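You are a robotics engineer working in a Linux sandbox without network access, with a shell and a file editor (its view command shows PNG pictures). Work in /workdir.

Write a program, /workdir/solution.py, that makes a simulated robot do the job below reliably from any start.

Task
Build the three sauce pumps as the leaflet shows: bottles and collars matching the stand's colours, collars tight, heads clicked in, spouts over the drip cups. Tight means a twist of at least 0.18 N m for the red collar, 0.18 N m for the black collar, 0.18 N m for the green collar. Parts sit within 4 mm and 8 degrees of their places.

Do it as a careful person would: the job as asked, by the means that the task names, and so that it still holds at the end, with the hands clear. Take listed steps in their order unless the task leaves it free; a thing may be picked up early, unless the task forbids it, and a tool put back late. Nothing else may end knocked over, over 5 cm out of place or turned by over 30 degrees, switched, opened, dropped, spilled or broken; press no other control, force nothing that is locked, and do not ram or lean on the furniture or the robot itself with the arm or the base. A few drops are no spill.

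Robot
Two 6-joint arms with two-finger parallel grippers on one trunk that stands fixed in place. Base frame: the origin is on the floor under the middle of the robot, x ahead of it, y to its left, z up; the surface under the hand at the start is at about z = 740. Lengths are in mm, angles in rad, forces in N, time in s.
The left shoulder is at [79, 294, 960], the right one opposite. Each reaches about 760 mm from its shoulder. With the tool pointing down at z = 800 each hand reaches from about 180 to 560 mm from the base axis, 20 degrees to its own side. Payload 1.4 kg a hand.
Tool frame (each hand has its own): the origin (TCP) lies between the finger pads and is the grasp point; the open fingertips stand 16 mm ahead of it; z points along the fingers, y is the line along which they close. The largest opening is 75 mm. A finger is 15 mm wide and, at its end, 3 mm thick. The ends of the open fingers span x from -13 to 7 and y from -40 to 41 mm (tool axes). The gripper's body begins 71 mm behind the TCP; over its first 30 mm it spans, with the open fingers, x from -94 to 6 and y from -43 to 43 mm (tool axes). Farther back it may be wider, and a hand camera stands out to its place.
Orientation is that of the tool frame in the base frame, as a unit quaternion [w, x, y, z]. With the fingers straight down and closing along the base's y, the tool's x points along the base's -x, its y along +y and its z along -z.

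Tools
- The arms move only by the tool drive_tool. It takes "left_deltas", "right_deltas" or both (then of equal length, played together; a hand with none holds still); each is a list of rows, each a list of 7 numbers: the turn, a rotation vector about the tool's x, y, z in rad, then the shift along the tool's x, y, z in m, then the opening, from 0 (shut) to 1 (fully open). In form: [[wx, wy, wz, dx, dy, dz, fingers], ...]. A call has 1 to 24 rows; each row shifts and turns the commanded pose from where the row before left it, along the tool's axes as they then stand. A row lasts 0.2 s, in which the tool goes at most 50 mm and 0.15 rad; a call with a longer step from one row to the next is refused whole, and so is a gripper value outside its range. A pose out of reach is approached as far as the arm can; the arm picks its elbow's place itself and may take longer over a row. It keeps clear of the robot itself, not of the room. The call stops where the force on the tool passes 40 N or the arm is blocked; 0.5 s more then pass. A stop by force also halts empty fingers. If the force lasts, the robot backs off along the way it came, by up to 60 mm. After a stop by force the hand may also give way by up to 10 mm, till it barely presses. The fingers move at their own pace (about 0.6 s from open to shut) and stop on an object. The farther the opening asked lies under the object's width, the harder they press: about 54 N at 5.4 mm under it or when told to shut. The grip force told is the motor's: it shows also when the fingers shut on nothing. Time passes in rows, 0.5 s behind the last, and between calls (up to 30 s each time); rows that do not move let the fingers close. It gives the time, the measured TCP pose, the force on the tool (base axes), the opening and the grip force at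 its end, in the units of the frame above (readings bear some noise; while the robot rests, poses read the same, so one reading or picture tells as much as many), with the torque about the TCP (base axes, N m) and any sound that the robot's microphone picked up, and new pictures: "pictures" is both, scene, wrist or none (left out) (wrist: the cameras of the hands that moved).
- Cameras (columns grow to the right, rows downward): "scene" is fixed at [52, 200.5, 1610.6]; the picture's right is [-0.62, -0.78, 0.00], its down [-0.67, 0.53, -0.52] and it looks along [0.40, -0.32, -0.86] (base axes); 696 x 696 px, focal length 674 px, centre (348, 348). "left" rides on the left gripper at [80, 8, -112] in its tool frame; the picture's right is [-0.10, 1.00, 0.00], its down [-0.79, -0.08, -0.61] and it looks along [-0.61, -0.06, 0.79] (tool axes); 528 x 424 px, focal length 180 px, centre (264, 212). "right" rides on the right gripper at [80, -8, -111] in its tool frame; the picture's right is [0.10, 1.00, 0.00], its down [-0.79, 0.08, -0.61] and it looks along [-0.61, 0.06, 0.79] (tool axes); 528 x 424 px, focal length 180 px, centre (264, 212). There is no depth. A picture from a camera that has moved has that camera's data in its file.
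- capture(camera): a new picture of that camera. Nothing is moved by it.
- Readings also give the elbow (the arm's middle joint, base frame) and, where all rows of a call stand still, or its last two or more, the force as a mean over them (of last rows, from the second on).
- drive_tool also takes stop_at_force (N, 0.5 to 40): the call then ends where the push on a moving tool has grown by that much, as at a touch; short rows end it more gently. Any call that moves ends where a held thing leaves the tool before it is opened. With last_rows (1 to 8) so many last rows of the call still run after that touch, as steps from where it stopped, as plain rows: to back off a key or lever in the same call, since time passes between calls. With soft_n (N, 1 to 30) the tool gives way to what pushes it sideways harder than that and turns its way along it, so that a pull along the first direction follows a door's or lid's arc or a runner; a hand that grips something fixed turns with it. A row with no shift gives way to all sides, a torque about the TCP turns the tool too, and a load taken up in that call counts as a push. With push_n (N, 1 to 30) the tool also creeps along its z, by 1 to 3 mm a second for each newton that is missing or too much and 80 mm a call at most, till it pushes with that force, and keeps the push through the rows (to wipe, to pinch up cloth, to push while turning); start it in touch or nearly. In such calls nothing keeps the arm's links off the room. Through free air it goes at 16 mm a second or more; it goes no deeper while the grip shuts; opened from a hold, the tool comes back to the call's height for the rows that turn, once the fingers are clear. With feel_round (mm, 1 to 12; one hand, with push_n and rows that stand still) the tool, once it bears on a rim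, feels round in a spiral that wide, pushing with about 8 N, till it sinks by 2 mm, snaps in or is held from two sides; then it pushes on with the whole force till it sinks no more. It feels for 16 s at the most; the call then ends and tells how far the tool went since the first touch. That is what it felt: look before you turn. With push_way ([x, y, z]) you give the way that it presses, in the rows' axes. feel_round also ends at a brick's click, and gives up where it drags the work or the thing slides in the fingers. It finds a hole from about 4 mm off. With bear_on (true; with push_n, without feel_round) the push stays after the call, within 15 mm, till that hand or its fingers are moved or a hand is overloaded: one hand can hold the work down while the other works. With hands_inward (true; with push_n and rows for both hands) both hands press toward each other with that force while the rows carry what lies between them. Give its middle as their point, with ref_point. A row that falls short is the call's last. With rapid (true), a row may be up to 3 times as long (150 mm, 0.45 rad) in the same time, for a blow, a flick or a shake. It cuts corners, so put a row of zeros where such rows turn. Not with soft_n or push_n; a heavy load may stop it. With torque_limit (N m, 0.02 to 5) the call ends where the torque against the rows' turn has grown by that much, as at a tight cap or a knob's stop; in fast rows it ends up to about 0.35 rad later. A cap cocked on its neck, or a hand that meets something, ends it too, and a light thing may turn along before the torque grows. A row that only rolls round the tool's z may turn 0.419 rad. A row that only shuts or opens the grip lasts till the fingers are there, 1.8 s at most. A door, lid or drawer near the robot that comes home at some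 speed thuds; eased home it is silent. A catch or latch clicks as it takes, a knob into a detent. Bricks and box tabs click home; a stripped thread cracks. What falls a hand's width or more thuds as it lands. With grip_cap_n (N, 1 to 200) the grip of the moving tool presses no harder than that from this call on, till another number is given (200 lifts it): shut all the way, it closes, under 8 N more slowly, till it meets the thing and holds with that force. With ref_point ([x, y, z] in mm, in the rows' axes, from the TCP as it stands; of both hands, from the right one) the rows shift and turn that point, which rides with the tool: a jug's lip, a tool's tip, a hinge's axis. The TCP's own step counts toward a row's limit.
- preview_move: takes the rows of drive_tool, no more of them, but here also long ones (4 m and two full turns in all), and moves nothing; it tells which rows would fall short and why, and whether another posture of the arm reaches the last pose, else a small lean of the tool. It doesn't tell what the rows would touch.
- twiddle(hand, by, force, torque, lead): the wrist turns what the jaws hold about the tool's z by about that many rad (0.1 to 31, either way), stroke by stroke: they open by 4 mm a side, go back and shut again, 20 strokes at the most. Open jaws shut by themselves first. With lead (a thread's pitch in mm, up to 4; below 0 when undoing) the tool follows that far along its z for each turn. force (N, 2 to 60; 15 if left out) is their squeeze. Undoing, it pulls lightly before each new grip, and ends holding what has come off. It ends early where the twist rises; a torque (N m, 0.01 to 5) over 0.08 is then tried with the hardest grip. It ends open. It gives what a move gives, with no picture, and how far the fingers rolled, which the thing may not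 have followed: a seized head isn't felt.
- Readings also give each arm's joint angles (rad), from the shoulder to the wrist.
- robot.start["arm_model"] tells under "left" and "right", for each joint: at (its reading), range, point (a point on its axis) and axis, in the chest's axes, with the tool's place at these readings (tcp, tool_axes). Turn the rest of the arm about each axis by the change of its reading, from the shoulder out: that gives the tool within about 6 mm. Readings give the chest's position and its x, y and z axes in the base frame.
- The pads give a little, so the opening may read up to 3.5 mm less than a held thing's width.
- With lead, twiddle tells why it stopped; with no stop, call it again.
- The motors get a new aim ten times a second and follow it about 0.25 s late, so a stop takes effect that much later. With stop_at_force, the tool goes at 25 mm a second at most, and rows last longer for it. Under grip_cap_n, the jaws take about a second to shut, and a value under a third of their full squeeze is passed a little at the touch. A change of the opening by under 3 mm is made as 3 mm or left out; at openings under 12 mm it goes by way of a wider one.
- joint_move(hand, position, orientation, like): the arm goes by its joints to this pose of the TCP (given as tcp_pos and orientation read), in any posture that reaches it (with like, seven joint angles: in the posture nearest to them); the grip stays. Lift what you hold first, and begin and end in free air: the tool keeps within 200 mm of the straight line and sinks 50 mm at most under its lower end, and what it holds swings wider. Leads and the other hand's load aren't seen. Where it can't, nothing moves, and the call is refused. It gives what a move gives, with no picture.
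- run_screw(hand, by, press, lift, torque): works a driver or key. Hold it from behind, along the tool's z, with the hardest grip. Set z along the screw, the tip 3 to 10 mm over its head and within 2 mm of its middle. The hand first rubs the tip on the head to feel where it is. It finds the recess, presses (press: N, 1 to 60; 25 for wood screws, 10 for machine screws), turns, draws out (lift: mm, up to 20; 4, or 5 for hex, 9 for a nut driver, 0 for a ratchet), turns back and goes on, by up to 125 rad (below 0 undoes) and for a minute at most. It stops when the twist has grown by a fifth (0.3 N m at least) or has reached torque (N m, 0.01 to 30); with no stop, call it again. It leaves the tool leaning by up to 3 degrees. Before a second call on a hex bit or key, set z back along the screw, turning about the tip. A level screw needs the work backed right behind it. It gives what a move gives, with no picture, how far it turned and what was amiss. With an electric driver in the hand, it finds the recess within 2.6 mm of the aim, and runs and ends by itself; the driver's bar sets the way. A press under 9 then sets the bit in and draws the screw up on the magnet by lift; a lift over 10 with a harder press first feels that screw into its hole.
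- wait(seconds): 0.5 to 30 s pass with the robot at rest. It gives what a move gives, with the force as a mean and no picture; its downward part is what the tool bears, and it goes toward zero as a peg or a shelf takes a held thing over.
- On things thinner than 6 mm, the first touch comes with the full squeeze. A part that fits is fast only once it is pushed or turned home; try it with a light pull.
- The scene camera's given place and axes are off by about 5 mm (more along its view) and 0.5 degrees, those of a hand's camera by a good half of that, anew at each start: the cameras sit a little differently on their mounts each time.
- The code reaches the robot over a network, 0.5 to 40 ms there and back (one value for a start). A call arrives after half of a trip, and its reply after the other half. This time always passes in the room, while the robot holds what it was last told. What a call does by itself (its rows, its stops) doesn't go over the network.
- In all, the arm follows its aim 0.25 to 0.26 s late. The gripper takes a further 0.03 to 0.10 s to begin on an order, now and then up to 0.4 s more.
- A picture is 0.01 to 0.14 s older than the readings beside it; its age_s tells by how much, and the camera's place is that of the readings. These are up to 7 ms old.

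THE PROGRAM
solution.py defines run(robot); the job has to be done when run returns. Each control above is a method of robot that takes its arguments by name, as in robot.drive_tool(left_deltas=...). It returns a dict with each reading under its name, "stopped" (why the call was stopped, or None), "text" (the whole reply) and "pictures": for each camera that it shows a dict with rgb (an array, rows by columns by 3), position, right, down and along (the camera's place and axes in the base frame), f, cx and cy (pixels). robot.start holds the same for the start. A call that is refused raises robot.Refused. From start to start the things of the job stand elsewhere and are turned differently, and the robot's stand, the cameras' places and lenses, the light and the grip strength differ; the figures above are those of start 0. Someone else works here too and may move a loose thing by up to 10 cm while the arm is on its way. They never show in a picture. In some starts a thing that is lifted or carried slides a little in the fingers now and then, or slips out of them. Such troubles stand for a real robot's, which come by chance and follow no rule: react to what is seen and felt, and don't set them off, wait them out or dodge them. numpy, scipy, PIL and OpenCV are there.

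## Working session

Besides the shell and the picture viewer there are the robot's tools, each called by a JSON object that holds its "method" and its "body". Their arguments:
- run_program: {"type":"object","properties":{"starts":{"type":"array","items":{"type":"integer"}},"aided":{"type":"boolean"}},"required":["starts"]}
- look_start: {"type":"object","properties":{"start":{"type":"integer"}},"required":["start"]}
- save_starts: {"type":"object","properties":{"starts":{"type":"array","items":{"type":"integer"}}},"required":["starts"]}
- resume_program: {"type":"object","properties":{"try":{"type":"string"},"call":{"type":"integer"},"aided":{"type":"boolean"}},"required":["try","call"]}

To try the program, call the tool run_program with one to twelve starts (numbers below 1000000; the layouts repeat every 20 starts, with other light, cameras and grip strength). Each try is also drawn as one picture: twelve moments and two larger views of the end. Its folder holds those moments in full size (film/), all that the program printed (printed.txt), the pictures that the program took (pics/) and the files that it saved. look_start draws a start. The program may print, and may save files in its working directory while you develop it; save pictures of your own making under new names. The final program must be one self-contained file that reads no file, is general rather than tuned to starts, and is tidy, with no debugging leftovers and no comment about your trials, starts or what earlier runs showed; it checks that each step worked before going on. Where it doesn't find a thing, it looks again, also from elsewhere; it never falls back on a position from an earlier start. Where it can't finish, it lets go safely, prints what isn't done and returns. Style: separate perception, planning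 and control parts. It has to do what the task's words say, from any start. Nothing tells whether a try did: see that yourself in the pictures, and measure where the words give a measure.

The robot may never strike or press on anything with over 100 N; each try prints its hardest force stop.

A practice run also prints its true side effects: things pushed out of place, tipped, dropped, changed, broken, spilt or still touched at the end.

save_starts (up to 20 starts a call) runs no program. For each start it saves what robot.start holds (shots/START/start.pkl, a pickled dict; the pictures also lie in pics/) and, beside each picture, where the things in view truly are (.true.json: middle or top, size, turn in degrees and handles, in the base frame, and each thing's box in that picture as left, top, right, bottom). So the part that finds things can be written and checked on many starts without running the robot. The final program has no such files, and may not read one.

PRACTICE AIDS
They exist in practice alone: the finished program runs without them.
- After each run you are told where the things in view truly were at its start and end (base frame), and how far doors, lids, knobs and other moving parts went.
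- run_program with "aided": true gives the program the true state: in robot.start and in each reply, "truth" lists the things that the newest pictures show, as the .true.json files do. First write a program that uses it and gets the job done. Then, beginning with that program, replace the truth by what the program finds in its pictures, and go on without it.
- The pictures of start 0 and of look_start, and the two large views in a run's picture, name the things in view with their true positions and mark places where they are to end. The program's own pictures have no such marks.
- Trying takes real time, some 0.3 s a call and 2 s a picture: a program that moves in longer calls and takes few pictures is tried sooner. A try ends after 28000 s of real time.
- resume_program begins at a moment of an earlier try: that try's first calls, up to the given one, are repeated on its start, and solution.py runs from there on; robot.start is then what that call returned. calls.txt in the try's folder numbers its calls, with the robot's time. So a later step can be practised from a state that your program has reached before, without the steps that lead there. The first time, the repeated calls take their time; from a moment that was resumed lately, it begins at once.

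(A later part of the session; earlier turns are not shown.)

```bash
cd /workdir; cat src/a_geometry.py src/b_models.py
```

```text
"""Builds three sauce pumps in their stand, in the leaflet's order.

The file runs from the bottom layer up: geometry, models, perception, planning, control and the job itself.
Lengths are in mm, angles in rad and poses are 4 x 4 matrices in the base frame unless a name says otherwise.
"""
import copy
import itertools
from collections import Counter
from dataclasses import dataclass

import cv2
import numpy as np
from scipy import ndimage
from scipy.linalg import block_diag
from scipy.sparse.csgraph import dijkstra
from scipy.spatial import ConvexHull
from scipy.spatial.transform import Rotation

# ======================================================================================================================
# Geometry
# ======================================================================================================================

EX, EY, EZ = np.eye(3)
DEG = np.pi / 180


def unit(v):
    v = np.asarray(v, float)
    return v / np.maximum(np.linalg.norm(v, axis=-1, keepdims=True), 1e-12)


def norm(v):
    return np.linalg.norm(v, axis=-1)


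def wrap(angle, period=2 * np.pi):
    return (angle + period / 2) % period - period / 2


def rot(vector):
    """Rotation matrices of rotation vectors."""
    vector = np.asarray(vector, float)
    return Rotation.from_rotvec(vector.reshape(-1, 3)).as_matrix().reshape(vector.shape[:-1] + (3, 3))


def rot_about(axis, angle):
    return rot(np.asarray(angle, float)[..., None] * axis)


def rotvec(matrix):
    return Rotation.from_matrix(matrix.reshape(-1, 3, 3)).as_rotvec().reshape(matrix.shape[:-2] + (3,))


def rot_between(a, b):
    """The shortest rotation that takes direction a to direction b."""
    axis = np.cross(a, b)
    return rot(unit(axis) * np.arctan2(norm(axis), np.dot(a, b)))


def angle_between(a, b):
    return np.arccos(np.clip(np.sum(unit(a) * unit(b), -1), -1, 1))


def frame(rotation=np.eye(3), origin=(0, 0, 0)):
    rotation, origin = np.asarray(rotation, float), np.asarray(origin, float)
    out = np.zeros(np.broadcast_shapes(rotation.shape[:-2], origin.shape[:-1]) + (4, 4))
    out[..., :3, :3], out[..., :3, 3], out[..., 3, 3] = rotation, origin, 1
    return out


def shift(vector):
    return frame(origin=vector)


def upright(origin, yaw=0.0):
    return frame(rot_about(EZ, yaw), origin)


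def axes_from(z, y):
    """Rotation whose z axis is z and whose y axis is as near to y as may be."""
    z = unit(z)
    x = unit(np.cross(y, z))
    return np.stack(np.broadcast_arrays(x, np.cross(z, x), z), -1)


def across(axis):
    return unit(np.cross(axis, EX if abs(unit(axis)[0]) < 0.9 else EY))


def inverse(pose):
    back = np.swapaxes(pose[..., :3, :3], -1, -2)
    return frame(back, -(back @ pose[..., :3, 3:])[..., 0])


def apply(pose, points):
    """Points (3,) or (n, 3) carried by one pose or by a stack of poses."""
    points = np.asarray(points, float)
    if points.ndim == 1:
        return pose[..., :3, :3] @ points + pose[..., :3, 3]
    return points @ np.swapaxes(pose[..., :3, :3], -1, -2) + pose[..., None, :3, 3]


def turned(pose, rotation, pivot):
    """The pose after a rotation, given in the outer frame, about a point."""
    return frame(rotation, pivot - rotation @ pivot) @ pose


def blend(a, b, fractions):
    """Poses on the straight way from a to b."""
    t = np.asarray(fractions, float)[..., None]
    return frame(a[:3, :3] @ rot(t * rotvec(a[:3, :3].T @ b[:3, :3])), a[:3, 3] + t * (b[:3, 3] - a[:3, 3]))


def gap_between(a, b):
    """Distance and angle between two poses."""
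    return norm(a[:3, 3] - b[:3, 3]), norm(rotvec(a[:3, :3].T @ b[:3, :3]))


def heading(direction):
    return np.arctan2(direction[..., 1], direction[..., 0])


def circle_points(centre, axis, radius, count):
    u = across(axis)
    angles = (np.arange(count)[:, None] + 0.5) * 2 * np.pi / count
    outward = np.cos(angles) * u + np.sin(angles) * np.cross(unit(axis), u)
    return np.asarray(centre, float) + radius * outward, outward


class Solid:
    """A convex piece of one material, the hull of its corners."""

    def __init__(self, corners, material):
        hull = ConvexHull(corners)
        self.material = material
        self.corners = np.asarray(corners, float)[hull.vertices]
        self.triangles = np.asarray(corners, float)[hull.simplices]
        self.planes = hull.equations[np.unique(np.round(hull.equations, 3), axis=0, return_index=True)[1]]
        self.low, self.high = self.corners.min(0), self.corners.max(0)
        self.centre = (self.low + self.high) / 2
        self.radius = norm(self.corners - self.centre).max()

    def distance(self, points):
        """Signed distance; it is on the short side next to corners."""
        return (self.planes[:, :3] @ points.T + self.planes[:, 3:]).max(0)

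    def entry(self, eye, rays, shrink):
        """Where eye + t * ray enters the solid, as t; infinite for a miss."""
        rate = self.planes[:, :3] @ rays.T + 1e-12
        t = -((self.planes[:, :3] @ eye + self.planes[:, 3])[:, None] + shrink) / rate
        enter = np.where(rate < 0, t, 0).max(0, initial=0)
        return np.where(enter < np.where(rate > 0, t, np.inf).min(0), enter, np.inf)


class Shape:
    """Solids for sight lines and clearances, and the edges that a picture shows of them.

    An edge sample is a row: point, direction, radius, slope. With a radius it stands for the two outlines of a round
    rod about that point. screens are the solids that stop sight lines; they are the same unless the thing is hollow.
    """

    def __init__(self, material):
        self.solids, self.screens, self.material = [], [], material
        self.edges = np.zeros((0, 8))

    def of(self, material):
        """Sets the material of the solids that follow."""
        self.material = material
        return self

    def _add_edges(self, points, directions, radii=0.0, slope=0.0):
        rows = np.zeros((len(points), 8))
        rows[:, :3], rows[:, 3:6], rows[:, 6], rows[:, 7] = points, directions, radii, slope
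        self.edges = np.vstack([self.edges, rows])
        return self

    def line(self, a, b, count):
        a, b = np.asarray(a, float), np.asarray(b, float)
        return self._add_edges(a + (np.arange(count)[:, None] + 0.5) / count * (b - a), unit(b - a))

    def outline(self, corners, counts):
        for a, b, count in zip(corners, np.roll(corners, -1, 0), itertools.cycle(counts)):
            self.line(a, b, count)
        return self

    def circle(self, centre, radius, count, axis=EZ):
        points, outward = circle_points(centre, axis, radius, count)
        return self._add_edges(points, np.cross(unit(axis), outward))

    def hull(self, *corners):
        self.solids.append(Solid(np.vstack(corners), self.material))
        return self

    def box(self, low, high):
        return self.hull(list(itertools.product(*zip(low, high))))

    def rod(self, a, b, radius, end_radius=None, count=0, solid=True):
        """A round rod or cone from a to b, with count samples on its outline."""
        a, b = np.asarray(a, float), np.asarray(b, float)
        end_radius = radius if end_radius is None else end_radius
        if solid:
            sides = 16 if max(radius, end_radius) > 13 else 12 if max(radius, end_radius) > 6 else 8
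            swell = 2 / (1 + np.cos(np.pi / sides))
            self.hull(circle_points(a, b - a, radius * swell, sides)[0],
                      circle_points(b, b - a, end_radius * swell, sides)[0])
        t = (np.arange(count) + 0.5) / max(count, 1)
        return self._add_edges(a + t[:, None] * (b - a), unit(b - a), radius + t * (end_radius - radius),
                               (end_radius - radius) / norm(b - a))

    def hollow(self, section):
        """Lets sight lines meet only the ring that this convex section, as pairs of radius and z, sweeps about z."""
        outward = circle_points(np.zeros(3), EZ, 1.012, 16)[0]
        for pair in zip(outward, outward @ rot(0.48 * EZ)):
            self.screens.append(Solid([r * way + z * EZ for r, z in section for way in pair], self.material))
        return self

    def finish(self):
        self.screens = self.screens or self.solids
        self.corners = np.vstack([s.corners for s in self.solids])
        self.centre = (self.corners.min(0) + self.corners.max(0)) / 2
        self.radius = norm(self.corners - self.centre).max()
        self.centres = np.array([s.centre for s in self.screens])
        self.radii = np.array([s.radius for s in self.screens])
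        return self

    def skin(self, step):
        """Points about step apart on the surface."""
        found = []
        for solid in self.solids:
            for a, b, c in solid.triangles:
                count = int(np.ceil(2 * max(norm(b - a), norm(c - a), norm(c - b)) / step))
                i, j = np.nonzero(np.add.outer(np.arange(count + 1), np.arange(count + 1)) <= count)
                found.append(a + np.outer(i / count, b - a) + np.outer(j / count, c - a))
        points = np.vstack([self.corners] + found)
        points = points[np.min([s.distance(points) for s in self.solids], 0) > -0.2]
        return points[np.sort(np.unique(np.floor(points / step), axis=0, return_index=True)[1])]

    def distance(self, points, reach):
        """Signed distance of points in the shape's frame, cut off at reach."""
        out = np.full(len(points), float(reach))
        for solid in self.solids:
            near = np.flatnonzero(((points > solid.low - reach) & (points < solid.high + reach)).all(-1))
            if len(near):
                out[near] = np.minimum(out[near], solid.distance(points[near]))
        return out

    def entry(self, eye, rays, shrink):
        """Where each ray from the eye first meets the shape, as a multiple of the ray, and the material there."""
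        depth, material = np.full(len(rays), np.inf), np.zeros(len(rays), int)
        offsets = self.centres - eye
        along = offsets @ unit(rays).T
        passes = (along ** 2 > (np.sum(offsets ** 2, -1) - self.radii ** 2)[:, None]) & (along > -self.radii[:, None])
        for k in np.flatnonzero(passes.any(1)):
            near = np.flatnonzero(passes[k])
            t = self.screens[k].entry(eye, rays[near], shrink[near])
            closer = t < depth[near]
            depth[near[closer]], material[near[closer]] = t[closer], self.screens[k].material
        return depth, material


@dataclass(eq=False)
class Body:
    shape: Shape
    pose: np.ndarray

    @property
    def middle(self):
        return apply(self.pose, self.shape.centre)

    def distance(self, points, reach):
        return self.shape.distance(apply(inverse(self.pose), points), reach)


def first_hits(bodies, eye, rays, shrink=0.0):
    """For each ray from the eye: the multiple of it at which it first meets a body, the material and the body."""
    depth, material, which = np.full(len(rays), np.inf), np.zeros(len(rays), int), np.full(len(rays), -1)
    directions, shrink = unit(rays), np.broadcast_to(shrink, len(rays))
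    for k, body in enumerate(bodies):
        offset = body.middle - eye
        along = directions @ offset
        near = np.flatnonzero((offset @ offset - along ** 2 < body.shape.radius ** 2) & (along > -body.shape.radius))
        if len(near):
            turn = body.pose[:3, :3]
            t, met = body.shape.entry((eye - body.pose[:3, 3]) @ turn, rays[near] @ turn, shrink[near])
            closer = t < depth[near]
            depth[near[closer]], material[near[closer]], which[near[closer]] = t[closer], met[closer], k
    return depth, material, which
from a_geometry import *

# ======================================================================================================================
# Models. All poses from here on are in the board's frame: its origin is the middle of the board's top.
# ======================================================================================================================

GREY, BROWN, RED, GREEN, BLACK, YELLOW, WHITE, COIL, PAPER, UNKNOWN = range(10)
COLOURS = {"red": RED, "black": BLACK, "green": GREEN}

BOARD_IN_BASE_Z, TABLE_Z, BOARD_HALF = 750.0, -10.0, np.array([159.2, 359.2])
PLATE_Z, POCKET_X, POCKET_TOP, RING_X = 7.5, 55.3, 43.8, -11.0
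STATION_Y = {"red": 80.0, "black": 0.0, "green": -80.0}
HOLDER_YS = (-200.0, -255.0, -310.0)
PEG_X, PEG_TOP, SOCKET_X, SOCKET_TOP, RACK_X, RACK_TOP = 35.4, 12.3, -39.6, 25.2, 125.0, 99.5

CUP_HEIGHT, CUP_RADIUS = 20.0, 22.3
BOTTLE_HALF, BOTTLE_HEIGHT, NECK_RADIUS = 27.4, 104.0, 16.2
TUBE_HEIGHT, TUBE_RADIUS, BORE_RADIUS, FLANGE_Z, FLANGE_TOP = 119.4, 10.4, 7.5, 93.0, 95.0
COLLAR_HEIGHT, COLLAR_RADIUS, COLLAR_HOLE, COLLAR_CEILING = 16.0, 20.5, 11.0, 14.0
SPRING_HEIGHT, SPRING_RADIUS = 36.0, 6.85
STEM_HEIGHT, STEM_RADIUS, HEAD_HEIGHT, KNOB_RADIUS = 27.0, 4.75, 44.5, 14.0
SPOUT_ROOT, SPOUT_BEND, SPOUT_END = np.array([[0, 0, 38.0], [66, 0, 36.4], [67, 0, 23.4]])
SPOUT_RADIUS = 4.1

LEAFLET_HALF, LEAFLET_LENGTH, LEAFLET_LEAN = 210.0, 300.0, 30 * DEG
MAX_OPENING, FINGERTIP = 75.0, 16.0


def rectangle(x0, x1, y0, y1, z):
    return np.array([[x0, y0, z], [x1, y0, z], [x1, y1, z], [x0, y1, z]], float)


def on_axis(z):
    return np.array([0.0, 0.0, z])


def board_shape():
    (x, y), shape = BOARD_HALF, Shape(BROWN)
    shape.box((-x, -y, TABLE_Z + 2.9), (x, y, 0))
    shape.outline(rectangle(-x, x, -y, y, -1), (54, 120)).outline(rectangle(-x, x, -y, y, TABLE_Z + 2.9), (54, 120))
    return shape.finish()


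def stand_shape():
    plate = rectangle(-55.2, 94.7, -124.6, 124.6, PLATE_Z)
    shape = Shape(BROWN).hull(plate * (1, 1, 0), plate - 0.1 * EZ)
    shape.of(GREY).hull(plate - 0.2 * EZ, plate).outline(plate, (22, 36))
    for colour, y in STATION_Y.items():
        outer, inner = (rectangle(POCKET_X - h, POCKET_X + h, y - h, y + h, POCKET_TOP) for h in (31.8, 30.0))
        shape.of(GREY).outline(outer, (8,)).circle((RING_X, y, PLATE_Z + 3), 22, 14)
        for k in range(4):
            top = np.vstack([outer[[k - 1, k]], inner[[k - 1, k]]])
            shape.hull(top, top * (1, 1, 0)).line(outer[k], (*outer[k, :2], PLATE_Z), 5)
        label = rectangle(-51.7, -37.7, y - 29.7, y + 29.7, PLATE_Z + 0.05)
        shape.of(COLOURS[colour]).hull(label, label - 0.2 * EZ).outline(label, (4, 12))
    return shape.finish()


def holders_shape():
    """The pegs and sockets in which springs and heads may stand."""
    shape = Shape(BROWN)
    for y in HOLDER_YS:
        peg, socket = np.array([[PEG_X, y, 0], [SOCKET_X, y, 0]])
        shape.of(BROWN).rod(peg, peg + PEG_TOP * EZ, 4.3, count=2).circle(peg + PEG_TOP * EZ, 4.3, 6)
        top = socket + SOCKET_TOP * EZ
        shape.rod(socket, top, 9.2, count=4).circle(top, 9.2, 10).circle(socket, 9.2, 8)
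        shape.of(BLACK).rod(top - EZ, top + 0.05 * EZ, 5).circle(top, 5, 10)
    return shape.finish()


def rack_shape():
    shape, y = Shape(BROWN), HOLDER_YS[1]
    outer = rectangle(RACK_X - 19.8, RACK_X + 19.8, y - 84.3, y + 84.3, RACK_TOP)
    inner = rectangle(RACK_X - 19.8, RACK_X + 19.8, y - 80.3, y + 80.3, RACK_TOP - 3)
    shape.hull(outer, outer - 3 * EZ).outline(outer, (7, 22)).outline(inner, (7, 22))
    for side in (slice(0, 2), slice(2, 4)):
        top = np.vstack([outer[side], inner[side]])
        shape.hull(top, top * (1, 1, 0))
        for corner in top:
            shape.line(corner, corner * (1, 1, 0), 12)
    for y in HOLDER_YS:
        hole = np.array([RACK_X - 0.5, y, RACK_TOP])
        shape.of(GREY).rod(hole - EZ, hole + 0.05 * EZ, 10.9).circle(hole, 10.9, 12)
    return shape.finish()


def leaflet_face(u, v):
    """Points of the leaflet's face in its own frame; u runs from -1 to 1 to the right, v from 0 to 1 upward."""
    u, v = np.broadcast_arrays(np.asarray(u, float), np.asarray(v, float))
    length = v * LEAFLET_LENGTH
    return np.stack([length * np.sin(LEAFLET_LEAN), -u * LEAFLET_HALF, length * np.cos(LEAFLET_LEAN) + 5], -1)


def leaflet_shape():
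    face = leaflet_face([-1, 1, 1, -1], [0, 0, 1, 1])
    return Shape(PAPER).hull(face, face + EX).outline(face, (60, 44)).finish()


def with_bore(shape, height, radius, count, material=BLACK):
    return shape.circle(on_axis(height), radius, count).of(material).rod(on_axis(height - 1), on_axis(height + 0.05),
                                                                          radius).finish()


def cup_shape():
    shape = Shape(YELLOW).rod(on_axis(0), on_axis(CUP_HEIGHT), 17.6, CUP_RADIUS, 5)
    return shape.circle(on_axis(CUP_HEIGHT), CUP_RADIUS, 36).circle(on_axis(0), 17.6, 28).finish()


def bottle_shape(material):
    def section(z):
        return [(a * (BOTTLE_HALF - 2.4 * k), b * (BOTTLE_HALF - 2.4 * (1 - k)), z)
                for a, b, k in itertools.product((1, -1), (1, -1), (0, 1))]

    shape, flat = Shape(material), BOTTLE_HALF - 4
    shape.hull(section(0), section(80), circle_points(on_axis(87), EZ, NECK_RADIUS, 8)[0])
    for a, b in itertools.product((flat, -flat), repeat=2):
        shape.rod((a, b, 4), (a, b, 77), 4, count=12, solid=False)
    for z, side in itertools.product((0, 80), (BOTTLE_HALF, -BOTTLE_HALF)):
        shape.line((-flat, side, z), (flat, side, z), 8).line((side, -flat, z), (side, flat, z), 8)
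    shape.rod(on_axis(87), on_axis(BOTTLE_HEIGHT), NECK_RADIUS, count=5).circle(on_axis(BOTTLE_HEIGHT), NECK_RADIUS, 24)
    return with_bore(shape, BOTTLE_HEIGHT, 10.75, 20)


def tube_shape():
    shape = Shape(WHITE).rod(on_axis(0), on_axis(58), 4, count=14).circle(on_axis(0), 3.7, 8)
    shape.rod(on_axis(58), on_axis(67), 4, TUBE_RADIUS, 3).rod(on_axis(67), on_axis(FLANGE_Z), TUBE_RADIUS, count=8)
    shape.rod(on_axis(FLANGE_Z), on_axis(FLANGE_TOP), 16.1)
    shape.circle(on_axis(FLANGE_Z), 16.1, 20).circle(on_axis(FLANGE_TOP), 16.1, 20)
    shape.rod(on_axis(FLANGE_TOP), on_axis(TUBE_HEIGHT), TUBE_RADIUS, count=7)
    return with_bore(shape.circle(on_axis(TUBE_HEIGHT), TUBE_RADIUS, 28), TUBE_HEIGHT, BORE_RADIUS, 24, GREY)


def collar_shape(material):
    shape = Shape(material).rod(on_axis(0), on_axis(COLLAR_HEIGHT), COLLAR_RADIUS, count=4)
    shape.circle(on_axis(15.3), 20.2, 36).circle(on_axis(0.7), 20.2, 28)
    shape.circle(on_axis(0), 17.5, 20).circle(on_axis(COLLAR_HEIGHT), COLLAR_HOLE, 28)
    return shape.hollow([(COLLAR_HOLE, COLLAR_HEIGHT), (19.5, COLLAR_HEIGHT), (20.2, 15.3), (20.2, 0.7), (19.5, 0),
                         (17.5, 0), (COLLAR_HOLE, COLLAR_CEILING)]).finish()


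def spring_shape():
    shape = Shape(COIL).rod(on_axis(0), on_axis(SPRING_HEIGHT), SPRING_RADIUS, count=10)
    return shape.circle(on_axis(0.4), SPRING_RADIUS, 12).circle(on_axis(SPRING_HEIGHT - 0.4), SPRING_RADIUS, 12).finish()


def head_shape():
    shape = Shape(WHITE).rod(on_axis(0), on_axis(STEM_HEIGHT), STEM_RADIUS, count=8).circle(on_axis(0.2), 4.3, 8)
    shape.rod(on_axis(STEM_HEIGHT), on_axis(HEAD_HEIGHT), KNOB_RADIUS, count=5)
    shape.circle(on_axis(STEM_HEIGHT), 13.4, 24).circle(on_axis(HEAD_HEIGHT), 13, 24)
    out, down = SPOUT_BEND - SPOUT_ROOT, SPOUT_END - SPOUT_BEND
    shape.rod(SPOUT_ROOT, SPOUT_BEND + 2 * EX, SPOUT_RADIUS).rod(SPOUT_BEND, SPOUT_END, SPOUT_RADIUS)
    shape.rod(SPOUT_ROOT + 0.25 * out, SPOUT_ROOT + 0.93 * out, SPOUT_RADIUS, count=14, solid=False)
    shape.rod(SPOUT_BEND + 0.3 * down, SPOUT_END, SPOUT_RADIUS, count=3, solid=False)
    return shape.circle(SPOUT_END, SPOUT_RADIUS, 8, down).finish()


class Kind:
    """A kind of part. anchor is the middle of its thickest place and turns its symmetry about z (0: round).

    rests lists the directions of its own frame that point up when it lies still on a level top.
    """

    def __init__(self, name, colour, shape, anchor, turns, rests):
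        self.name, self.colour, self.shape, self.anchor, self.turns = name, colour, shape, on_axis(anchor), turns
        self.rests, self.material = unit(rests), shape.solids[0].material
        self.stands = name in ("drip cup", "bottle", "collar")
        self.thickness = max(-solid.distance(self.anchor[None])[0] for solid in shape.solids)
        self.skin = shape.skin(float(np.clip(self.thickness / 2, 4, 9)))
        self.corners = shape.corners[ConvexHull(shape.corners).vertices]
        step, random = float(np.clip(self.thickness / 3, 2.5, 8)), np.random.default_rng(0)
        grid = np.mgrid[tuple(slice(a - 12, b + 12, step) for a, b in zip(shape.corners.min(0), shape.corners.max(0)))]
        grid = random.permutation(grid.reshape(3, -1).T)
        depth = shape.distance(grid, 12)
        kept = random.random(len(grid)) < np.where(depth < -4, 0.3, 1)
        self.core, self.halo = grid[(depth < -1) & kept][:140], grid[(depth > 3) & (depth < 8)][:100]

    def __str__(self):
        return f"{self.colour} {self.name}".strip()

    def nearest_rest(self, poses):
        """For each pose: the one of rests that is nearest to pointing up, as a direction in the outer frame."""
        azimuth = heading(poses[..., 2, :3])
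        if self.turns:
            azimuth = azimuth - wrap(azimuth, 2 * np.pi / self.turns)
        ups = self.rests @ np.swapaxes(poses[..., :3, :3] @ rot_about(EZ, azimuth), -1, -2)
        return np.take_along_axis(ups, ups[..., 2:].argmax(-2)[..., None], -2)[..., 0, :]

    def hover(self, poses):
        """How far above the ground the part's lowest point is."""
        corners = apply(poses, self.corners)
        return (corners[..., 2] - ground(corners)).min(-1)


def ground(points):
    x, y = points[..., 0], points[..., 1]
    on_board = (np.abs(x) < BOARD_HALF[0]) & (np.abs(y) < BOARD_HALF[1])
    return np.where((x > -55.2) & (x < 94.7) & (np.abs(y) < 124.6), PLATE_Z, np.where(on_board, 0, TABLE_Z))


CUP = Kind("drip cup", "", cup_shape(), CUP_HEIGHT / 2, 0, [EZ, -EZ])
BOTTLES = {colour: Kind("bottle", colour, bottle_shape(material), 44, 4, [EZ, EX])
           for colour, material in COLOURS.items()}
TUBE = Kind("tube", "", tube_shape(), 80, 0, [EZ, (1, 0, 0.13), -EZ])
COLLARS = {colour: Kind("collar", colour, collar_shape(material), COLLAR_HEIGHT / 2, 0, [EZ, EX, -EZ])
           for colour, material in COLOURS.items()}
SPRING = Kind("spring", "", spring_shape(), SPRING_HEIGHT / 2, 0, [EZ, EX, -EZ])
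HEAD = Kind("head", "", head_shape(), (STEM_HEIGHT + HEAD_HEIGHT) / 2, 1, [EZ, (-0.15, 1, 0), (-0.15, -1, 0), -EZ])


KIT = [BOTTLES["green"], BOTTLES["red"], BOTTLES["black"], *COLLARS.values()] + 3 * [CUP, TUBE, HEAD, SPRING]


class Part(Body):
    """station names the pump that the part has been put into, and fast tells that it is screwed or clicked home."""

    def __init__(self, kind, pose):
        super().__init__(kind.shape, pose)
        self.kind, self.skin = kind, kind.skin
        self.station, self.fast = None, False


@dataclass(frozen=True)
class Fitting:
    """How a part goes into a pump.

    Its tip, a height in its own frame, passes the level of the mouth with so much play, and it comes to rest at the
    level of the seat. It may be let go above that by any of the drops. guides names the parts that lie under it.
    """
    tip: float
    mouth: float
    seat: float
    play: float
    drops: tuple
    guides: tuple = ()


NECK_TOP = PLATE_Z + BOTTLE_HEIGHT
TUBE_TOP = NECK_TOP - FLANGE_Z + TUBE_HEIGHT
SPRING_TOP = TUBE_TOP + 12
THREAD_PITCH, TIGHT_LEVEL, CLICKED_LEVEL, SPOUT_HEADING = 3.0, 100.0, 123.3, np.pi

# In the leaflet's order.
FITTINGS = {
    "drip cup": Fitting(0, PLATE_Z + 3, PLATE_Z, 2.5, (0,)),
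    "bottle": Fitting(0, POCKET_TOP, PLATE_Z, 2.5, (0, 10)),
    "tube": Fitting(0, NECK_TOP, NECK_TOP - FLANGE_Z, 3.0, (0, 12, 24), ("bottle",)),
    "collar": Fitting(COLLAR_CEILING, TUBE_TOP, 106.0, 0.6, (1,), ("tube", "bottle")),
    "spring": Fitting(0, TUBE_TOP, SPRING_TOP - SPRING_HEIGHT, 0.6, (2, 8, 13), ("tube", "collar", "bottle")),
    "head": Fitting(0, SPRING_TOP, 127.0, 0.6, (0,), ("tube", "collar", "bottle", "spring")),
}


# Cuts through a finger from its tip back: z, its front and rear x, and its inner and outer face beyond the half opening.
FINGER_CUTS = np.array([[17.3, 5.0, -4.0, 0.2, 3.4],
                        [-1.0, 5.0, -19.0, 0.3, 5.4],
                        [-36.0, 5.0, -52.0, 2.6, 18.5],
                        [-54.0, 5.0, -84.0, 2.6, 26.3],
                        [-76.0, 6.0, -94.0, 2.6, 27.0]])


def finger_shape(side, cuts=FINGER_CUTS):
    """One finger of the shut hand, in the tool's frame."""
    shape = Shape(BLACK)
    rings = [np.array([(front, side * outer, z), (front, side * inner, z), (rear, side * inner, z),
                       (rear, side * outer, z)]) for z, front, rear, inner, outer in cuts]
    for k, count in enumerate((8, 16, 8)):
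        shape.hull(rings[k], rings[k + 1]).line(rings[k][0], rings[k + 1][0], count)
        shape.line(rings[k][2], rings[k + 1][2], count)
    return shape.line(rings[0][2], rings[0][3], 2).of(UNKNOWN).hull(rings[3], rings[4]).finish()


def palm_shape():
    shape = Shape(UNKNOWN).box((-94, -45, -92), (8, 45, -65)).box((-94, -15, -112), (-70, 15, -90))
    return shape.rod((-44, 0, -90), (-44, 0, -196), 30).finish()


def camera_shape():
    return Shape(UNKNOWN).rod((-16, 0, -122), (80, 0, -122), 11).box((70, -23, -138), (106, 23, -104)).finish()


def link_shape(length, radius):
    return Shape(UNKNOWN).rod(on_axis(-0.8 * radius), on_axis(length + 0.8 * radius), radius).finish()


class Gripper:
    """The hand's solids, and points on their surface for clearance checks."""

    def __init__(self):
        self.fingers, self.palm, self.camera = (finger_shape(1), finger_shape(-1)), palm_shape(), camera_shape()
        fine, coarse = self.fingers[0].skin(4.5), self.fingers[0].skin(11)
        self.finger_skin = np.vstack([fine[fine[:, 2] > -14], coarse[(coarse[:, 2] <= -14) & (coarse[:, 2] > -66)]])
        self.finger_skin[:, 2] = np.minimum(self.finger_skin[:, 2], FINGERTIP)
        self.body_skin = np.vstack([self.palm.skin(20), self.camera.skin(16)])
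        self.extremes = self.points(0)[np.unique((self.points(0) @ circle_points(np.zeros(3), EY, 1, 60)[0].T).argmax(0))]
        self.extremes = np.vstack([self.extremes, self.extremes * (1, -1, 1)])

    def finger_bodies(self, tool, opening):
        return [Body(shape, tool @ shift(side * opening / 2 * EY)) for shape, side in zip(self.fingers, (1, -1))]

    def bodies(self, tool, opening):
        return self.finger_bodies(tool, opening) + [Body(self.palm, tool), Body(self.camera, tool)]

    def finger_points(self, opening):
        one = self.finger_skin + opening / 2 * EY
        return np.vstack([one, one * (1, -1, 1)])

    def points(self, opening):
        return np.vstack([self.finger_points(opening), self.body_skin])


GRIPPER = Gripper()
FIXTURE = [Body(make(), np.eye(4)) for make in (board_shape, stand_shape, holders_shape, rack_shape)]
```

```bash
cd /workdir; cat src/c_kinematics.py src/d_vision.py
```

```text
from b_models import *

# ======================================================================================================================
# Kinematics, and the difference between an arm's readings and where it truly is
# ======================================================================================================================

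JOINT_LOW = np.array([-2.583, -1.536, 0.035, -1.536, 0.035, -2.059])
JOINT_HIGH = np.array([3.019, 2.059, 3.054, 1.536, 3.107, 2.059])
UPPER_ARM, FOREARM, WRIST_LINK, ELBOW_SET, SHOULDER_SET = 264.0, 252.25, 74.0, np.arctan2(60, 245), 20.0
LEAST_BEND = 0.35
WRIST_IN_TOOL = np.array([-44.0, 0.0, -166.29])


def step_pose(pose, step, pivot):
    """The pose after a small turn step[:3] about the pivot and a shift step[3:]."""
    return shift(step[3:]) @ turned(pose, rot(step[:3]), pivot)


def pose_step(a, b):
    """The turn about a's origin and the shift that take pose a to pose b."""
    turn = rotvec(b[..., :3, :3] @ np.swapaxes(a[..., :3, :3], -1, -2))
    return np.concatenate([turn, b[..., :3, 3] - a[..., :3, 3]], -1)


class Chain:
    """One arm as its readings describe it, in the robot's base frame. side is 1 for left and -1 for right."""

    def __init__(self, side):
        self.side, self.root = side, np.array([60.0, 300.0 * side, 960.0])

    def joints_at(self, q):
        """Shoulder, elbow, the wrist's first joint and its middle, and the axes of the link between the last two."""
        pitch = np.cumsum(q[..., 1:4], -1) - (0, ELBOW_SET, 0)
        lengths = np.array([UPPER_ARM, FOREARM, WRIST_LINK])
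        out, up = (np.concatenate([np.zeros_like(pitch[..., :1]), np.cumsum(lengths * f(pitch), -1)], -1)
                   for f in (np.sin, np.cos))
        plane = rot_about(EZ, -self.side * q[..., 0])
        points = self.root + (SHOULDER_SET + out[..., None]) * plane[..., None, :, 0] + up[..., None] * EZ
        return points, plane @ rot_about(EY, pitch[..., 2])

    def forward(self, q):
        points, link = self.joints_at(q)
        axes = link @ rot_about(EX, -self.side * (q[..., 4] - np.pi / 2)) @ rot_about(EZ, -self.side * q[..., 5])
        return frame(axes, points[..., 3, :] - axes @ WRIST_IN_TOOL)

    def inverse(self, pose):
        """Joint angles for tool poses, and how far the arm is from being stretched out."""
        wrist = apply(pose, WRIST_IN_TOOL) - self.root
        azimuth = heading(wrist)
        axes = rot_about(EZ, -azimuth) @ pose[..., :3, :3]
        pitch = np.arctan2(axes[..., 0, 2], axes[..., 2, 2]) % (2 * np.pi)
        out = norm(wrist[..., :2]) - SHOULDER_SET - WRIST_LINK * np.sin(pitch)
        up = wrist[..., 2] - WRIST_LINK * np.cos(pitch)
        bend = np.arccos(np.clip((out ** 2 + up ** 2 - UPPER_ARM ** 2 - FOREARM ** 2) / (2 * UPPER_ARM * FOREARM), -1, 1))
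        shoulder = np.arctan2(out, up) - np.arctan2(FOREARM * np.sin(bend), UPPER_ARM + FOREARM * np.cos(bend))
        q = np.stack([-self.side * azimuth, shoulder, bend + ELBOW_SET, pitch - shoulder - bend - ELBOW_SET,
                      np.pi / 2 + self.side * np.arcsin(np.clip(axes[..., 1, 2], -1, 1)),
                      -self.side * np.arctan2(axes[..., 1, 0], axes[..., 1, 1])], -1)
        return q, UPPER_ARM + FOREARM - np.hypot(out, up)

    def sharpen(self, q, position):
        """Joint readings made to agree with the finer reading of the tool's position."""
        around = self.forward(q + np.vstack([np.zeros(6), np.eye(6) * 1e-4]))[:, :3, 3]
        jacobian = (around[1:] - around[0]).T / 1e-4
        return q + jacobian.T @ np.linalg.solve(jacobian @ jacobian.T + 100 * np.eye(3), position - around[0])

    @staticmethod
    def loads(q):
        """The arm's own weight as it bears on each joint, roughly in N m."""
        pitch = np.cumsum(q[..., 1:4], -1) - (0, ELBOW_SET, 0)
        hand = 1.3 * np.sin(pitch[..., 2]) * (0.4 + 0.6 * np.sin(q[..., 4]))
        elbow = hand + 4.5 * np.sin(pitch[..., 1])
        shoulder = elbow + 8.0 * np.sin(pitch[..., 0])
        return np.stack([0 * hand, shoulder, elbow, hand, 0.7 * np.cos(pitch[..., 2]) * np.cos(q[..., 4]), 0 * hand], -1)


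class Calibration:
    """Learns from located pictures where an arm's tool truly is on the board for given readings.

    Its numbers: the robot's pose (6), joint offsets (6), joint give per load (6) and an offset of the tool (6).
    """

    SPREAD = np.r_[[0.015] * 3, [20.0] * 3, [0.05] * 6, [0.002] * 6, [0.004] * 3, [1.5] * 3]
    SCATTER = np.r_[[0.003] * 3, [0.8] * 3]

    def __init__(self, chain, base_pose):
        self.chain, self.base_guess = chain, base_pose
        self.numbers, self.covariance = np.zeros(len(self.SPREAD)), np.diag(self.SPREAD ** 2)
        self.readings, self.poses, self.weights = [], [], []

    def _base(self, numbers):
        return step_pose(self.base_guess, numbers[:6], apply(self.base_guess, self.chain.root))

    def _true_joints(self, q, numbers):
        return q + numbers[6:12] + numbers[12:18] * self.chain.loads(q)

    def tool(self, q, numbers=None):
        numbers = self.numbers if numbers is None else numbers
        offset = frame(rot(numbers[18:21]), numbers[21:])
        return self._base(numbers) @ self.chain.forward(self._true_joints(q, numbers)) @ offset

    def links(self, q):
        """Shoulder, elbow, the wrist's first joint, its middle and the end of its motor."""
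        points, link = self.chain.joints_at(self._true_joints(q, self.numbers))
        points = np.concatenate([points, points[..., 3:, :] - 70 * link[..., None, :, 0]], -2)
        base = self._base(self.numbers)
        return points @ base[:3, :3].T + base[:3, 3]

    def solve(self, pose):
        """The readings for tool poses, and the room that they leave to the arm's limits (below 0: out of reach)."""
        offset = frame(rot(self.numbers[18:21]), self.numbers[21:])
        true, stretch = self.chain.inverse(inverse(self._base(self.numbers)) @ pose @ inverse(offset))
        q = 2 * true - self._true_joints(true, self.numbers)
        q = q + true - self._true_joints(q, self.numbers)
        room = np.min([np.minimum(a - JOINT_LOW, JOINT_HIGH - a).min(-1) for a in (q, true)], 0)
        bend = np.minimum(q[..., 2], true[..., 2]) - ELBOW_SET
        return q, np.minimum(np.minimum(room, 0.7 * (bend - LEAST_BEND)), stretch / 15)

    def _jacobian(self, q):
        now = self.tool(q)
        steps = np.diag(self.SPREAD * 1e-3)
        return np.stack([pose_step(now, self.tool(q, self.numbers + s)) / s.sum() for s in steps], -1)

    def doubt(self, q):
        """Covariance of the tool's pose at these readings."""
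        jacobian = self._jacobian(q)
        return jacobian @ self.covariance @ jacobian.T + np.diag(self.SCATTER ** 2)

    def move_frame(self, motion):
        self.base_guess, self.poses = motion @ self.base_guess, [motion @ pose for pose in self.poses]

    def learn(self, q, pose, information):
        """Takes in a tool pose that was seen at readings q."""
        self.readings.append(q)
        self.poses.append(pose)
        self.weights.append(np.linalg.inv(np.linalg.inv(information) + np.diag(self.SCATTER ** 2)))
        q, poses, weights = np.array(self.readings), np.array(self.poses), np.array(self.weights)
        for _ in range(3 if len(q) < 6 else 1):
            miss, jacobian = pose_step(self.tool(q), poses), self._jacobian(q)
            trust = 1 / (1 + np.einsum("ni,nij,nj->n", miss, weights, miss) / 40) if len(q) > 5 else np.ones(len(q))
            weighted = np.swapaxes(jacobian, 1, 2) @ weights * trust[:, None, None]
            self.covariance = np.linalg.inv((weighted @ jacobian).sum(0) + np.diag(self.SPREAD ** -2))
            self.numbers = self.numbers + self.covariance @ (np.einsum("nki,ni->k", weighted, miss)
                                                             - self.numbers / self.SPREAD ** 2)


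LINK_RADII = (50.0, 55.0, 42.0, 42.0)
LINK_SHAPES = [link_shape(*size) for size in zip((UPPER_ARM, FOREARM, WRIST_LINK, 70), LINK_RADII)]


class ArmState:
    """What is known of one arm: its readings, its calibration, its camera's mount and what it holds."""

    def __init__(self, name, base_pose):
        self.name, self.side = name, 1 if name == "left" else -1
        self.chain = Chain(self.side)
        self.model = Calibration(self.chain, base_pose)
        self.q, self.opening = np.zeros(6), MAX_OPENING
        self.mount = np.eye(4)
        self.held, self.site, self.in_hand, self.held_width = None, np.zeros(3), np.eye(4), 0.0
        self.seen_at, self.seen_miss = np.zeros(6), np.zeros(6)

    def miss(self, q):
        """What the calibration missed at the last located picture; that holds for readings near it."""
        return self.seen_miss * np.exp(-0.5 * (norm(q - self.seen_at) / 0.6) ** 2)

    @property
    def tool(self):
        modelled = self.model.tool(self.q)
        return step_pose(modelled, self.miss(self.q), modelled[:3, 3])

    @property
    def root(self):
        return self.model.links(np.zeros(6))[0] - SHOULDER_SET * EX

    def readings_for(self, pose):
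        """The joint readings at which the tool truly has this pose."""
        return self.model.solve(step_pose(pose, -self.miss(self.model.solve(pose)[0]), pose[:3, 3]))[0]

    def saw_tool_at(self, pose, information):
        self.model.learn(self.q, pose, information)
        self.seen_at, self.seen_miss = self.q, pose_step(self.model.tool(self.q), pose)

    def link_bodies(self):
        joints = self.model.links(self.q)
        return [Body(shape, frame(axes_from(b - a, across(b - a)), a))
                for shape, a, b in zip(LINK_SHAPES, joints, joints[1:])]

    def bodies(self):
        return GRIPPER.bodies(self.tool, self.opening) + self.link_bodies()
from c_kinematics import *

# ======================================================================================================================
# Perception: pictures, and fitting models to their edges
# ======================================================================================================================

OPPONENTS = np.array([[1 / 3, 1 / 3, 1 / 3], [1, -1, 0], [0.5, 0.5, -1]], np.float32)
PALETTE = np.array([(150, 150, 150), (125, 92, 70), (190, 40, 35), (70, 145, 55), (45, 43, 42), (185, 150, 40),
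                    (205, 205, 198), (150, 150, 150), (205, 203, 192), (0, 0, 0)]) @ OPPONENTS.T


def contrast_tables():
    """For each pair of materials: the change of colour to look for, and how much the opposite change counts."""
    count = len(PALETTE)
    change, opposite = np.zeros((count, count, 3)), np.zeros((count, count))
    for a, b in itertools.product(range(UNKNOWN), repeat=2):
        d = PALETTE[a] - PALETTE[b]
        if norm(d[1:]) > 15:
            brightness = 0.0 if {a, b} & {GREY, COIL} else 0.5 if BLACK in (a, b) else 0.15
            change[a, b] = unit(d * (brightness, 1, 1))
        elif abs(d[0]) > 30:
            change[a, b, 0], opposite[a, b] = 0.6 * np.sign(d[0]), 0.5 * (abs(d[0]) < 80)
        else:
            change[a, b, 0], opposite[a, b] = 0.4, 1
    return change, opposite


EDGE_CHANGE, EDGE_OPPOSITE = contrast_tables()


def white_balance(rgb):
    pixels, gain = rgb[::4, ::4].reshape(-1, 3).astype(np.float32), np.ones(3)
    for tolerance in (0.25, 0.12, 0.06):
        balanced = pixels * gain
        level = balanced.mean(1)
        grey = (np.ptp(balanced, axis=1) < tolerance * level) & (level > 80) & (pixels.max(1) < 245)
        if grey.sum() > 50:
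            gain = gain / np.median(balanced[grey] / level[grey, None], 0)
    return gain.astype(np.float32)


def picture_pose(picture):
    """Where a picture says that its camera is, in the robot's base frame."""
    u, _, vt = np.linalg.svd(np.c_[picture["right"], picture["down"], picture["along"]])
    return frame(u @ vt, picture["position"])


class View:
    """A picture, its camera's pose, and the parts of the robot that may stand in it."""

    def __init__(self, picture, pose, riders=(), others=()):
        self.rgb, self.pose = np.asarray(picture["rgb"], np.uint8), pose
        self.focal, self.centre = picture["f"], np.array([picture["cx"], picture["cy"]]) - 0.5
        self.size = np.array(self.rgb.shape[1::-1])
        self.gain = white_balance(self.rgb)
        self.riders, self.others = list(riders), list(others)

    @property
    def eye(self):
        return self.pose[:3, 3]

    @property
    def own_hand(self):
        """riders are given in the camera's frame and go with it; others stand in the room."""
        return [Body(b.shape, self.pose @ b.pose) for b in self.riders]

    @property
    def robot(self):
        return self.own_hand + self.others

    def balanced(self):
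        return self.rgb * self.gain

    def project(self, points, pose=None):
        local = apply(inverse(self.pose if pose is None else pose), points)
        return local[..., :2] / np.maximum(local[..., 2:], 1e-3) * self.focal + self.centre, local[..., 2]

    def rays(self, pixels):
        return np.c_[(pixels - self.centre) / self.focal, np.ones(len(pixels))] @ self.pose[:3, :3].T

    def inside(self, pixels, depth, border=3):
        return (depth > 15) & ((pixels > border) & (pixels < self.size - 1 - border)).all(-1)

    def colours(self, pixels):
        """Brightness, red against green and yellow against blue at a table of places."""
        low = np.clip(pixels.min((0, 1)).astype(int) - 3, 0, self.size - 2)
        high = np.clip(pixels.max((0, 1)).astype(int) + 5, low + 2, self.size)
        patch = cv2.transform(self.rgb[low[1]:high[1], low[0]:high[0]].astype(np.float32), OPPONENTS * self.gain)
        return sample(cv2.GaussianBlur(patch, (0, 0), 0.6), pixels - low, cv2.INTER_CUBIC)

    def covered(self, bodies, grow=0):
        """Mask of the pixels in which these bodies stand."""
        mask = np.zeros(self.rgb.shape[:2], np.uint8)
        for body in bodies:
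            for solid in body.shape.solids:
                local = in_front(apply(inverse(self.pose) @ body.pose, solid.corners))
                if len(local) > 2:
                    pixels = np.clip(local[:, :2] / local[:, 2:] * self.focal + self.centre, -1e4, 1e4)
                    cv2.fillConvexPoly(mask, cv2.convexHull(np.round(pixels * 4).astype(np.int32)), 1, shift=2)
        return cv2.dilate(mask, np.ones((2 * grow + 1,) * 2, np.uint8)) > 0


def in_front(corners, near=10.0):
    """The corners of a convex solid in a camera's frame, cut off just before the lens."""
    front, back = corners[corners[:, 2] >= near], corners[corners[:, 2] < near]
    a, b = front[:, None], back[None]
    return np.vstack([front, (a + (b - a) * (a[..., 2:] - near) / (a[..., 2:] - b[..., 2:])).reshape(-1, 3)])


def sample(image, pixels, how=cv2.INTER_LINEAR):
    """The image's values at a table of places."""
    return cv2.remap(image, pixels.astype(np.float32), None, how, borderMode=cv2.BORDER_REPLICATE)


def edge_points(body, eye):
    """Points on a body's edges and outlines, their directions, and which of them exist from this eye."""
    edges = body.shape.edges
    points, directions = apply(body.pose, edges[:, :3]), edges[:, 3:6] @ body.pose[:3, :3].T
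    rod = edges[:, 6] > 0
    found = [(points[~rod], directions[~rod], np.ones((~rod).sum(), bool))]
    middle, axis, radius, slope = points[rod], directions[rod], edges[rod, 6:7], edges[rod, 7:8]
    height = np.sum((eye - middle) * axis, -1, keepdims=True)
    toward = eye - middle - height * axis
    cosine = np.clip((radius + slope * height) / np.maximum(norm(toward)[:, None], 1e-6), -1, 1)
    for side in (1, -1):
        outward = cosine * unit(toward) + side * np.sqrt(1 - cosine ** 2) * np.cross(axis, unit(toward))
        found.append((middle + radius * outward, unit(axis + slope * outward), np.abs(cosine[:, 0]) < 0.97))
    return [np.concatenate(column) for column in zip(*found)]


class Edges:
    """The edge samples of some bodies that a view should show, with the materials on either side of them."""

    def __init__(self, view, bodies, scene):
        points, directions, exists = map(np.concatenate, zip(*[edge_points(b, view.eye) for b in bodies]))
        pixels, depth = view.project(points)
        index = np.flatnonzero(exists & view.inside(pixels, depth))
        cells = np.floor(np.c_[pixels[index] / 2.5, points[index] / 12]) @ (1, 1e3, 1e6, 1e8, 1e10)
        index = index[np.unique(cells, return_index=True)[1]]
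        points, pixels, depth = points[index], pixels[index], depth[index]
        tangents = unit(view.project(points + 0.5 * directions[index])[0] - pixels)
        normals = tangents[:, ::-1] * (-1, 1)
        aside = normals * np.maximum(0.8, 0.6 * view.focal / depth)[:, None]
        hit, material, _ = first_hits(list(scene) + view.robot, view.eye,
                                      view.rays(np.vstack([pixels, pixels + aside, pixels - aside])),
                                      np.repeat([0.5, 0, 0], len(pixels)))
        sides = material.reshape(3, -1)[1:].T
        seen = (hit[:len(pixels)] > depth - 1) & (sides != UNKNOWN).all(1)
        self.view, self.index, self.sides = view, index[seen], sides[seen]
        self.points, self.pixels, self.normals = points[seen], pixels[seen], normals[seen]
        self.telling = self.sides[:, 0] != self.sides[:, 1]

    def __len__(self):
        return len(self.points)

    def search(self, reach):
        """Offsets along each normal at which the picture has an edge of the right kind, and its strength there."""
        steps = np.arange(-reach - 1, reach + 1.01, 0.5)
        if not len(self):
            return np.zeros((2, 0, len(steps) - 4))
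        lines = self.pixels[:, None] + steps[:, None] * self.normals[:, None]
        tangents = (self.normals[:, ::-1] * (1, -1))[:, None]
        profile = self.view.colours(np.vstack([lines - tangents, lines, lines + tangents]))
        profile = profile.reshape(3, len(self), len(steps), 3).mean(0)
        rise = np.einsum("ntc,nc->nt", profile[:, 2:] - profile[:, :-2], EDGE_CHANGE[tuple(self.sides.T)])
        rise = np.maximum(rise, -rise * EDGE_OPPOSITE[tuple(self.sides.T)][:, None])
        before, here, after = rise[:, :-2], rise[:, 1:-1], rise[:, 2:]
        peak = (here > before) & (here >= after) & (here > 0)
        offsets = steps[2:-2] + 0.25 * peak * (before - after) / np.minimum(before - 2 * here + after, -1e-6)
        return offsets, here * peak * np.where(self.telling, 1, 0.5)[:, None]

    def jacobian(self, pivot):
        """How far each sample goes along its normal for a small turn about the pivot and a shift of its body."""
        local = apply(inverse(self.view.pose), self.points)
        slope = np.c_[self.normals, -np.sum(self.normals * local[:, :2], -1) / local[:, 2]]
        slope = slope * self.view.focal / local[:, 2:] @ self.view.pose[:3, :3].T
        return np.c_[np.cross(self.points - pivot, slope), slope]


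def match(offsets, strengths, expected, width):
    """For each sample: the way to the best edge near where it is expected, and how well that agrees (0 to 1)."""
    agreement = strengths ** 2 / (strengths ** 2 + 25) * np.exp(-0.5 * ((offsets - expected[:, None]) / width) ** 2)
    best = (np.arange(len(offsets)), (agreement * np.sqrt(strengths)).argmax(1))
    return offsets[best] - expected, agreement[best]


@dataclass
class Fit:
    pose: np.ndarray
    information: np.ndarray
    count: int = 0
    support: float = 0.0

    @property
    def good(self):
        return self.support > 0.25 and self.count > 15


def fit_pose(pose, pivot_in_pose, covariance, measure, widths):
    """Moves a pose from its guess till edges agree. measure(pose, pivot) gives pairs of Edges and their Jacobian."""
    guess, prior = pose, np.linalg.inv(covariance)
    fit = Fit(pose, np.zeros((6, 6)))
    for width in widths:
        pivot = apply(pose, pivot_in_pose)
        pairs = [(edges, jacobian) for edges, jacobian in measure(pose, pivot) if len(edges)]
        if not pairs:
            break
        offsets, strengths = map(np.concatenate, zip(*[edges.search(np.ceil(2.5 * width)) for edges, _ in pairs]))
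        jacobian, telling = np.vstack([j for _, j in pairs]), np.concatenate([edges.telling for edges, _ in pairs])
        drift, step = pose_step(guess @ shift(pivot_in_pose), pose @ shift(pivot_in_pose)), np.zeros(6)
        for _ in range(6):
            miss, agreement = match(offsets, strengths, jacobian @ step, width)
            weights = agreement * (telling | (width < 2.5)) / width ** 2
            information = jacobian.T @ (jacobian * weights[:, None])
            step = step + np.linalg.solve(information + prior, jacobian.T @ (weights * miss) - prior @ (drift + step))
        pose = step_pose(pose, step, pivot)
        fit = Fit(pose, information, int(telling.sum()), agreement[telling].sum() / max(telling.sum(), 1))
    return fit


def spread(turn, way):
    return np.diag(np.repeat([turn, way], 3) ** 2.0)


def fit_camera(view, landmarks, scene, covariance, widths, pivot=np.zeros(3)):
    """Corrects a view's pose by the edges of things whose places are known."""
    def measure(pose, about):
        view.pose = pose
        edges = Edges(view, landmarks, scene)
        return [(edges, -edges.jacobian(about))]

    fit = fit_pose(view.pose, pivot, covariance, measure, widths)
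    view.pose = fit.pose
    return fit


def fit_body(views, body, scene, covariance, widths, pivot=None, along=()):
    """The pose near the body's at which its edges agree best with the views.

    scene holds the other bodies, and along those that move as one with it.
    """
    def measure(pose, about):
        trials = [Body(b.shape, pose @ inverse(body.pose) @ b.pose) for b in (body, *along)]
        found = [Edges(view, trials, list(scene) + trials) for view in views]
        return [(edges, edges.jacobian(about)) for edges in found]

    return fit_pose(body.pose, body.shape.centre if pivot is None else pivot, covariance, measure, widths)


def brownness(view):
    """Per pixel, from -1 to 1: whether it has the board's colour; 0 where the robot stands."""
    red, green, blue = cv2.split(cv2.GaussianBlur(view.balanced(), (0, 0), 1.0) + 3)
    warm, yellow = np.log(red / green), np.log(green / blue)
    brown = (warm > 0.14) & (warm < 0.55) & (yellow > 0.1) & (yellow < 0.55)
    return np.where(view.covered(view.robot, 2), 0, np.where(brown, 1, -1)).astype(np.float32)


def board_probes():
    """Points on and around the board, and whether they are brown (1) or not (-1)."""
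    x, y = np.meshgrid(np.arange(-210.0, 211, 20), np.arange(-410.0, 411, 20))
    on_board = (np.abs(x) < BOARD_HALF[0]) & (np.abs(y) < BOARD_HALF[1])
    on_stand = (x > -55) & (x < 95) & (np.abs(y) < 125)
    points = np.stack([x, y, np.where(on_stand, PLATE_Z, 0)], -1).reshape(-1, 3)
    return points, np.where(on_board & ~on_stand, 1.0, -1.0).ravel()


def board_agreement(view, brown, poses):
    """For each of these camera poses: how well the brown in the picture lies where the board would."""
    points, sign = board_probes()
    pixels, depth = view.project(points, poses)
    value = sample(brown, pixels) * view.inside(pixels, depth, 0)
    return np.where(sign > 0, np.where(value < 0, 0.6 * value, value), -np.maximum(value, 0)).sum(-1)


def search_camera(view, covariance, pivot=np.zeros(3)):
    """Brings a view's pose near to the truth when its guess may be far off."""
    random = np.random.default_rng(0)
    brown = cv2.GaussianBlur(brownness(view), (0, 0), 1.5)
    anchor, prior = view.pose @ shift(pivot), np.linalg.inv(covariance)
    mean, scatter = np.zeros(6), covariance
    for _ in range(7):
        steps = np.vstack([mean, random.multivariate_normal(mean, scatter, 250)])
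        poses = frame(rot(steps[:, :3]) @ anchor[:3, :3], anchor[:3, 3] + steps[:, 3:]) @ shift(-pivot)
        score = board_agreement(view, brown, poses) - 1.5 * np.einsum("ni,ij,nj->n", steps, prior, steps)
        best = np.argsort(-score)[:20]
        mean, scatter = steps[best].mean(0), 1.3 * np.cov(steps[best].T) + 0.002 * covariance
    view.pose = poses[best[0]]


def find_board(view):
    """The robot's base frame as seen from the board, from a view whose pose is given in the base frame."""
    brown = cv2.GaussianBlur(brownness(view), (0, 0), 3)
    best = np.array([480.0, -100.0, 0.0])
    for reach, count in (((240, 360, 0.6), (13, 19, 7)), ((40, 40, 0.15), (9, 9, 7)), ((10, 10, 0.04), (7, 7, 7))):
        grid = np.stack(np.meshgrid(*[np.linspace(-r, r, n) for r, n in zip(reach, count)]), -1).reshape(-1, 3) + best
        bases = inverse(upright(np.c_[grid[:, :2], np.full(len(grid), BOARD_IN_BASE_Z)], grid[:, 2]))
        score = np.concatenate([board_agreement(view, brown, part @ view.pose) for part in np.array_split(bases, 8)])
        best, base = grid[score.argmax()], bases[score.argmax()]
    return base
```

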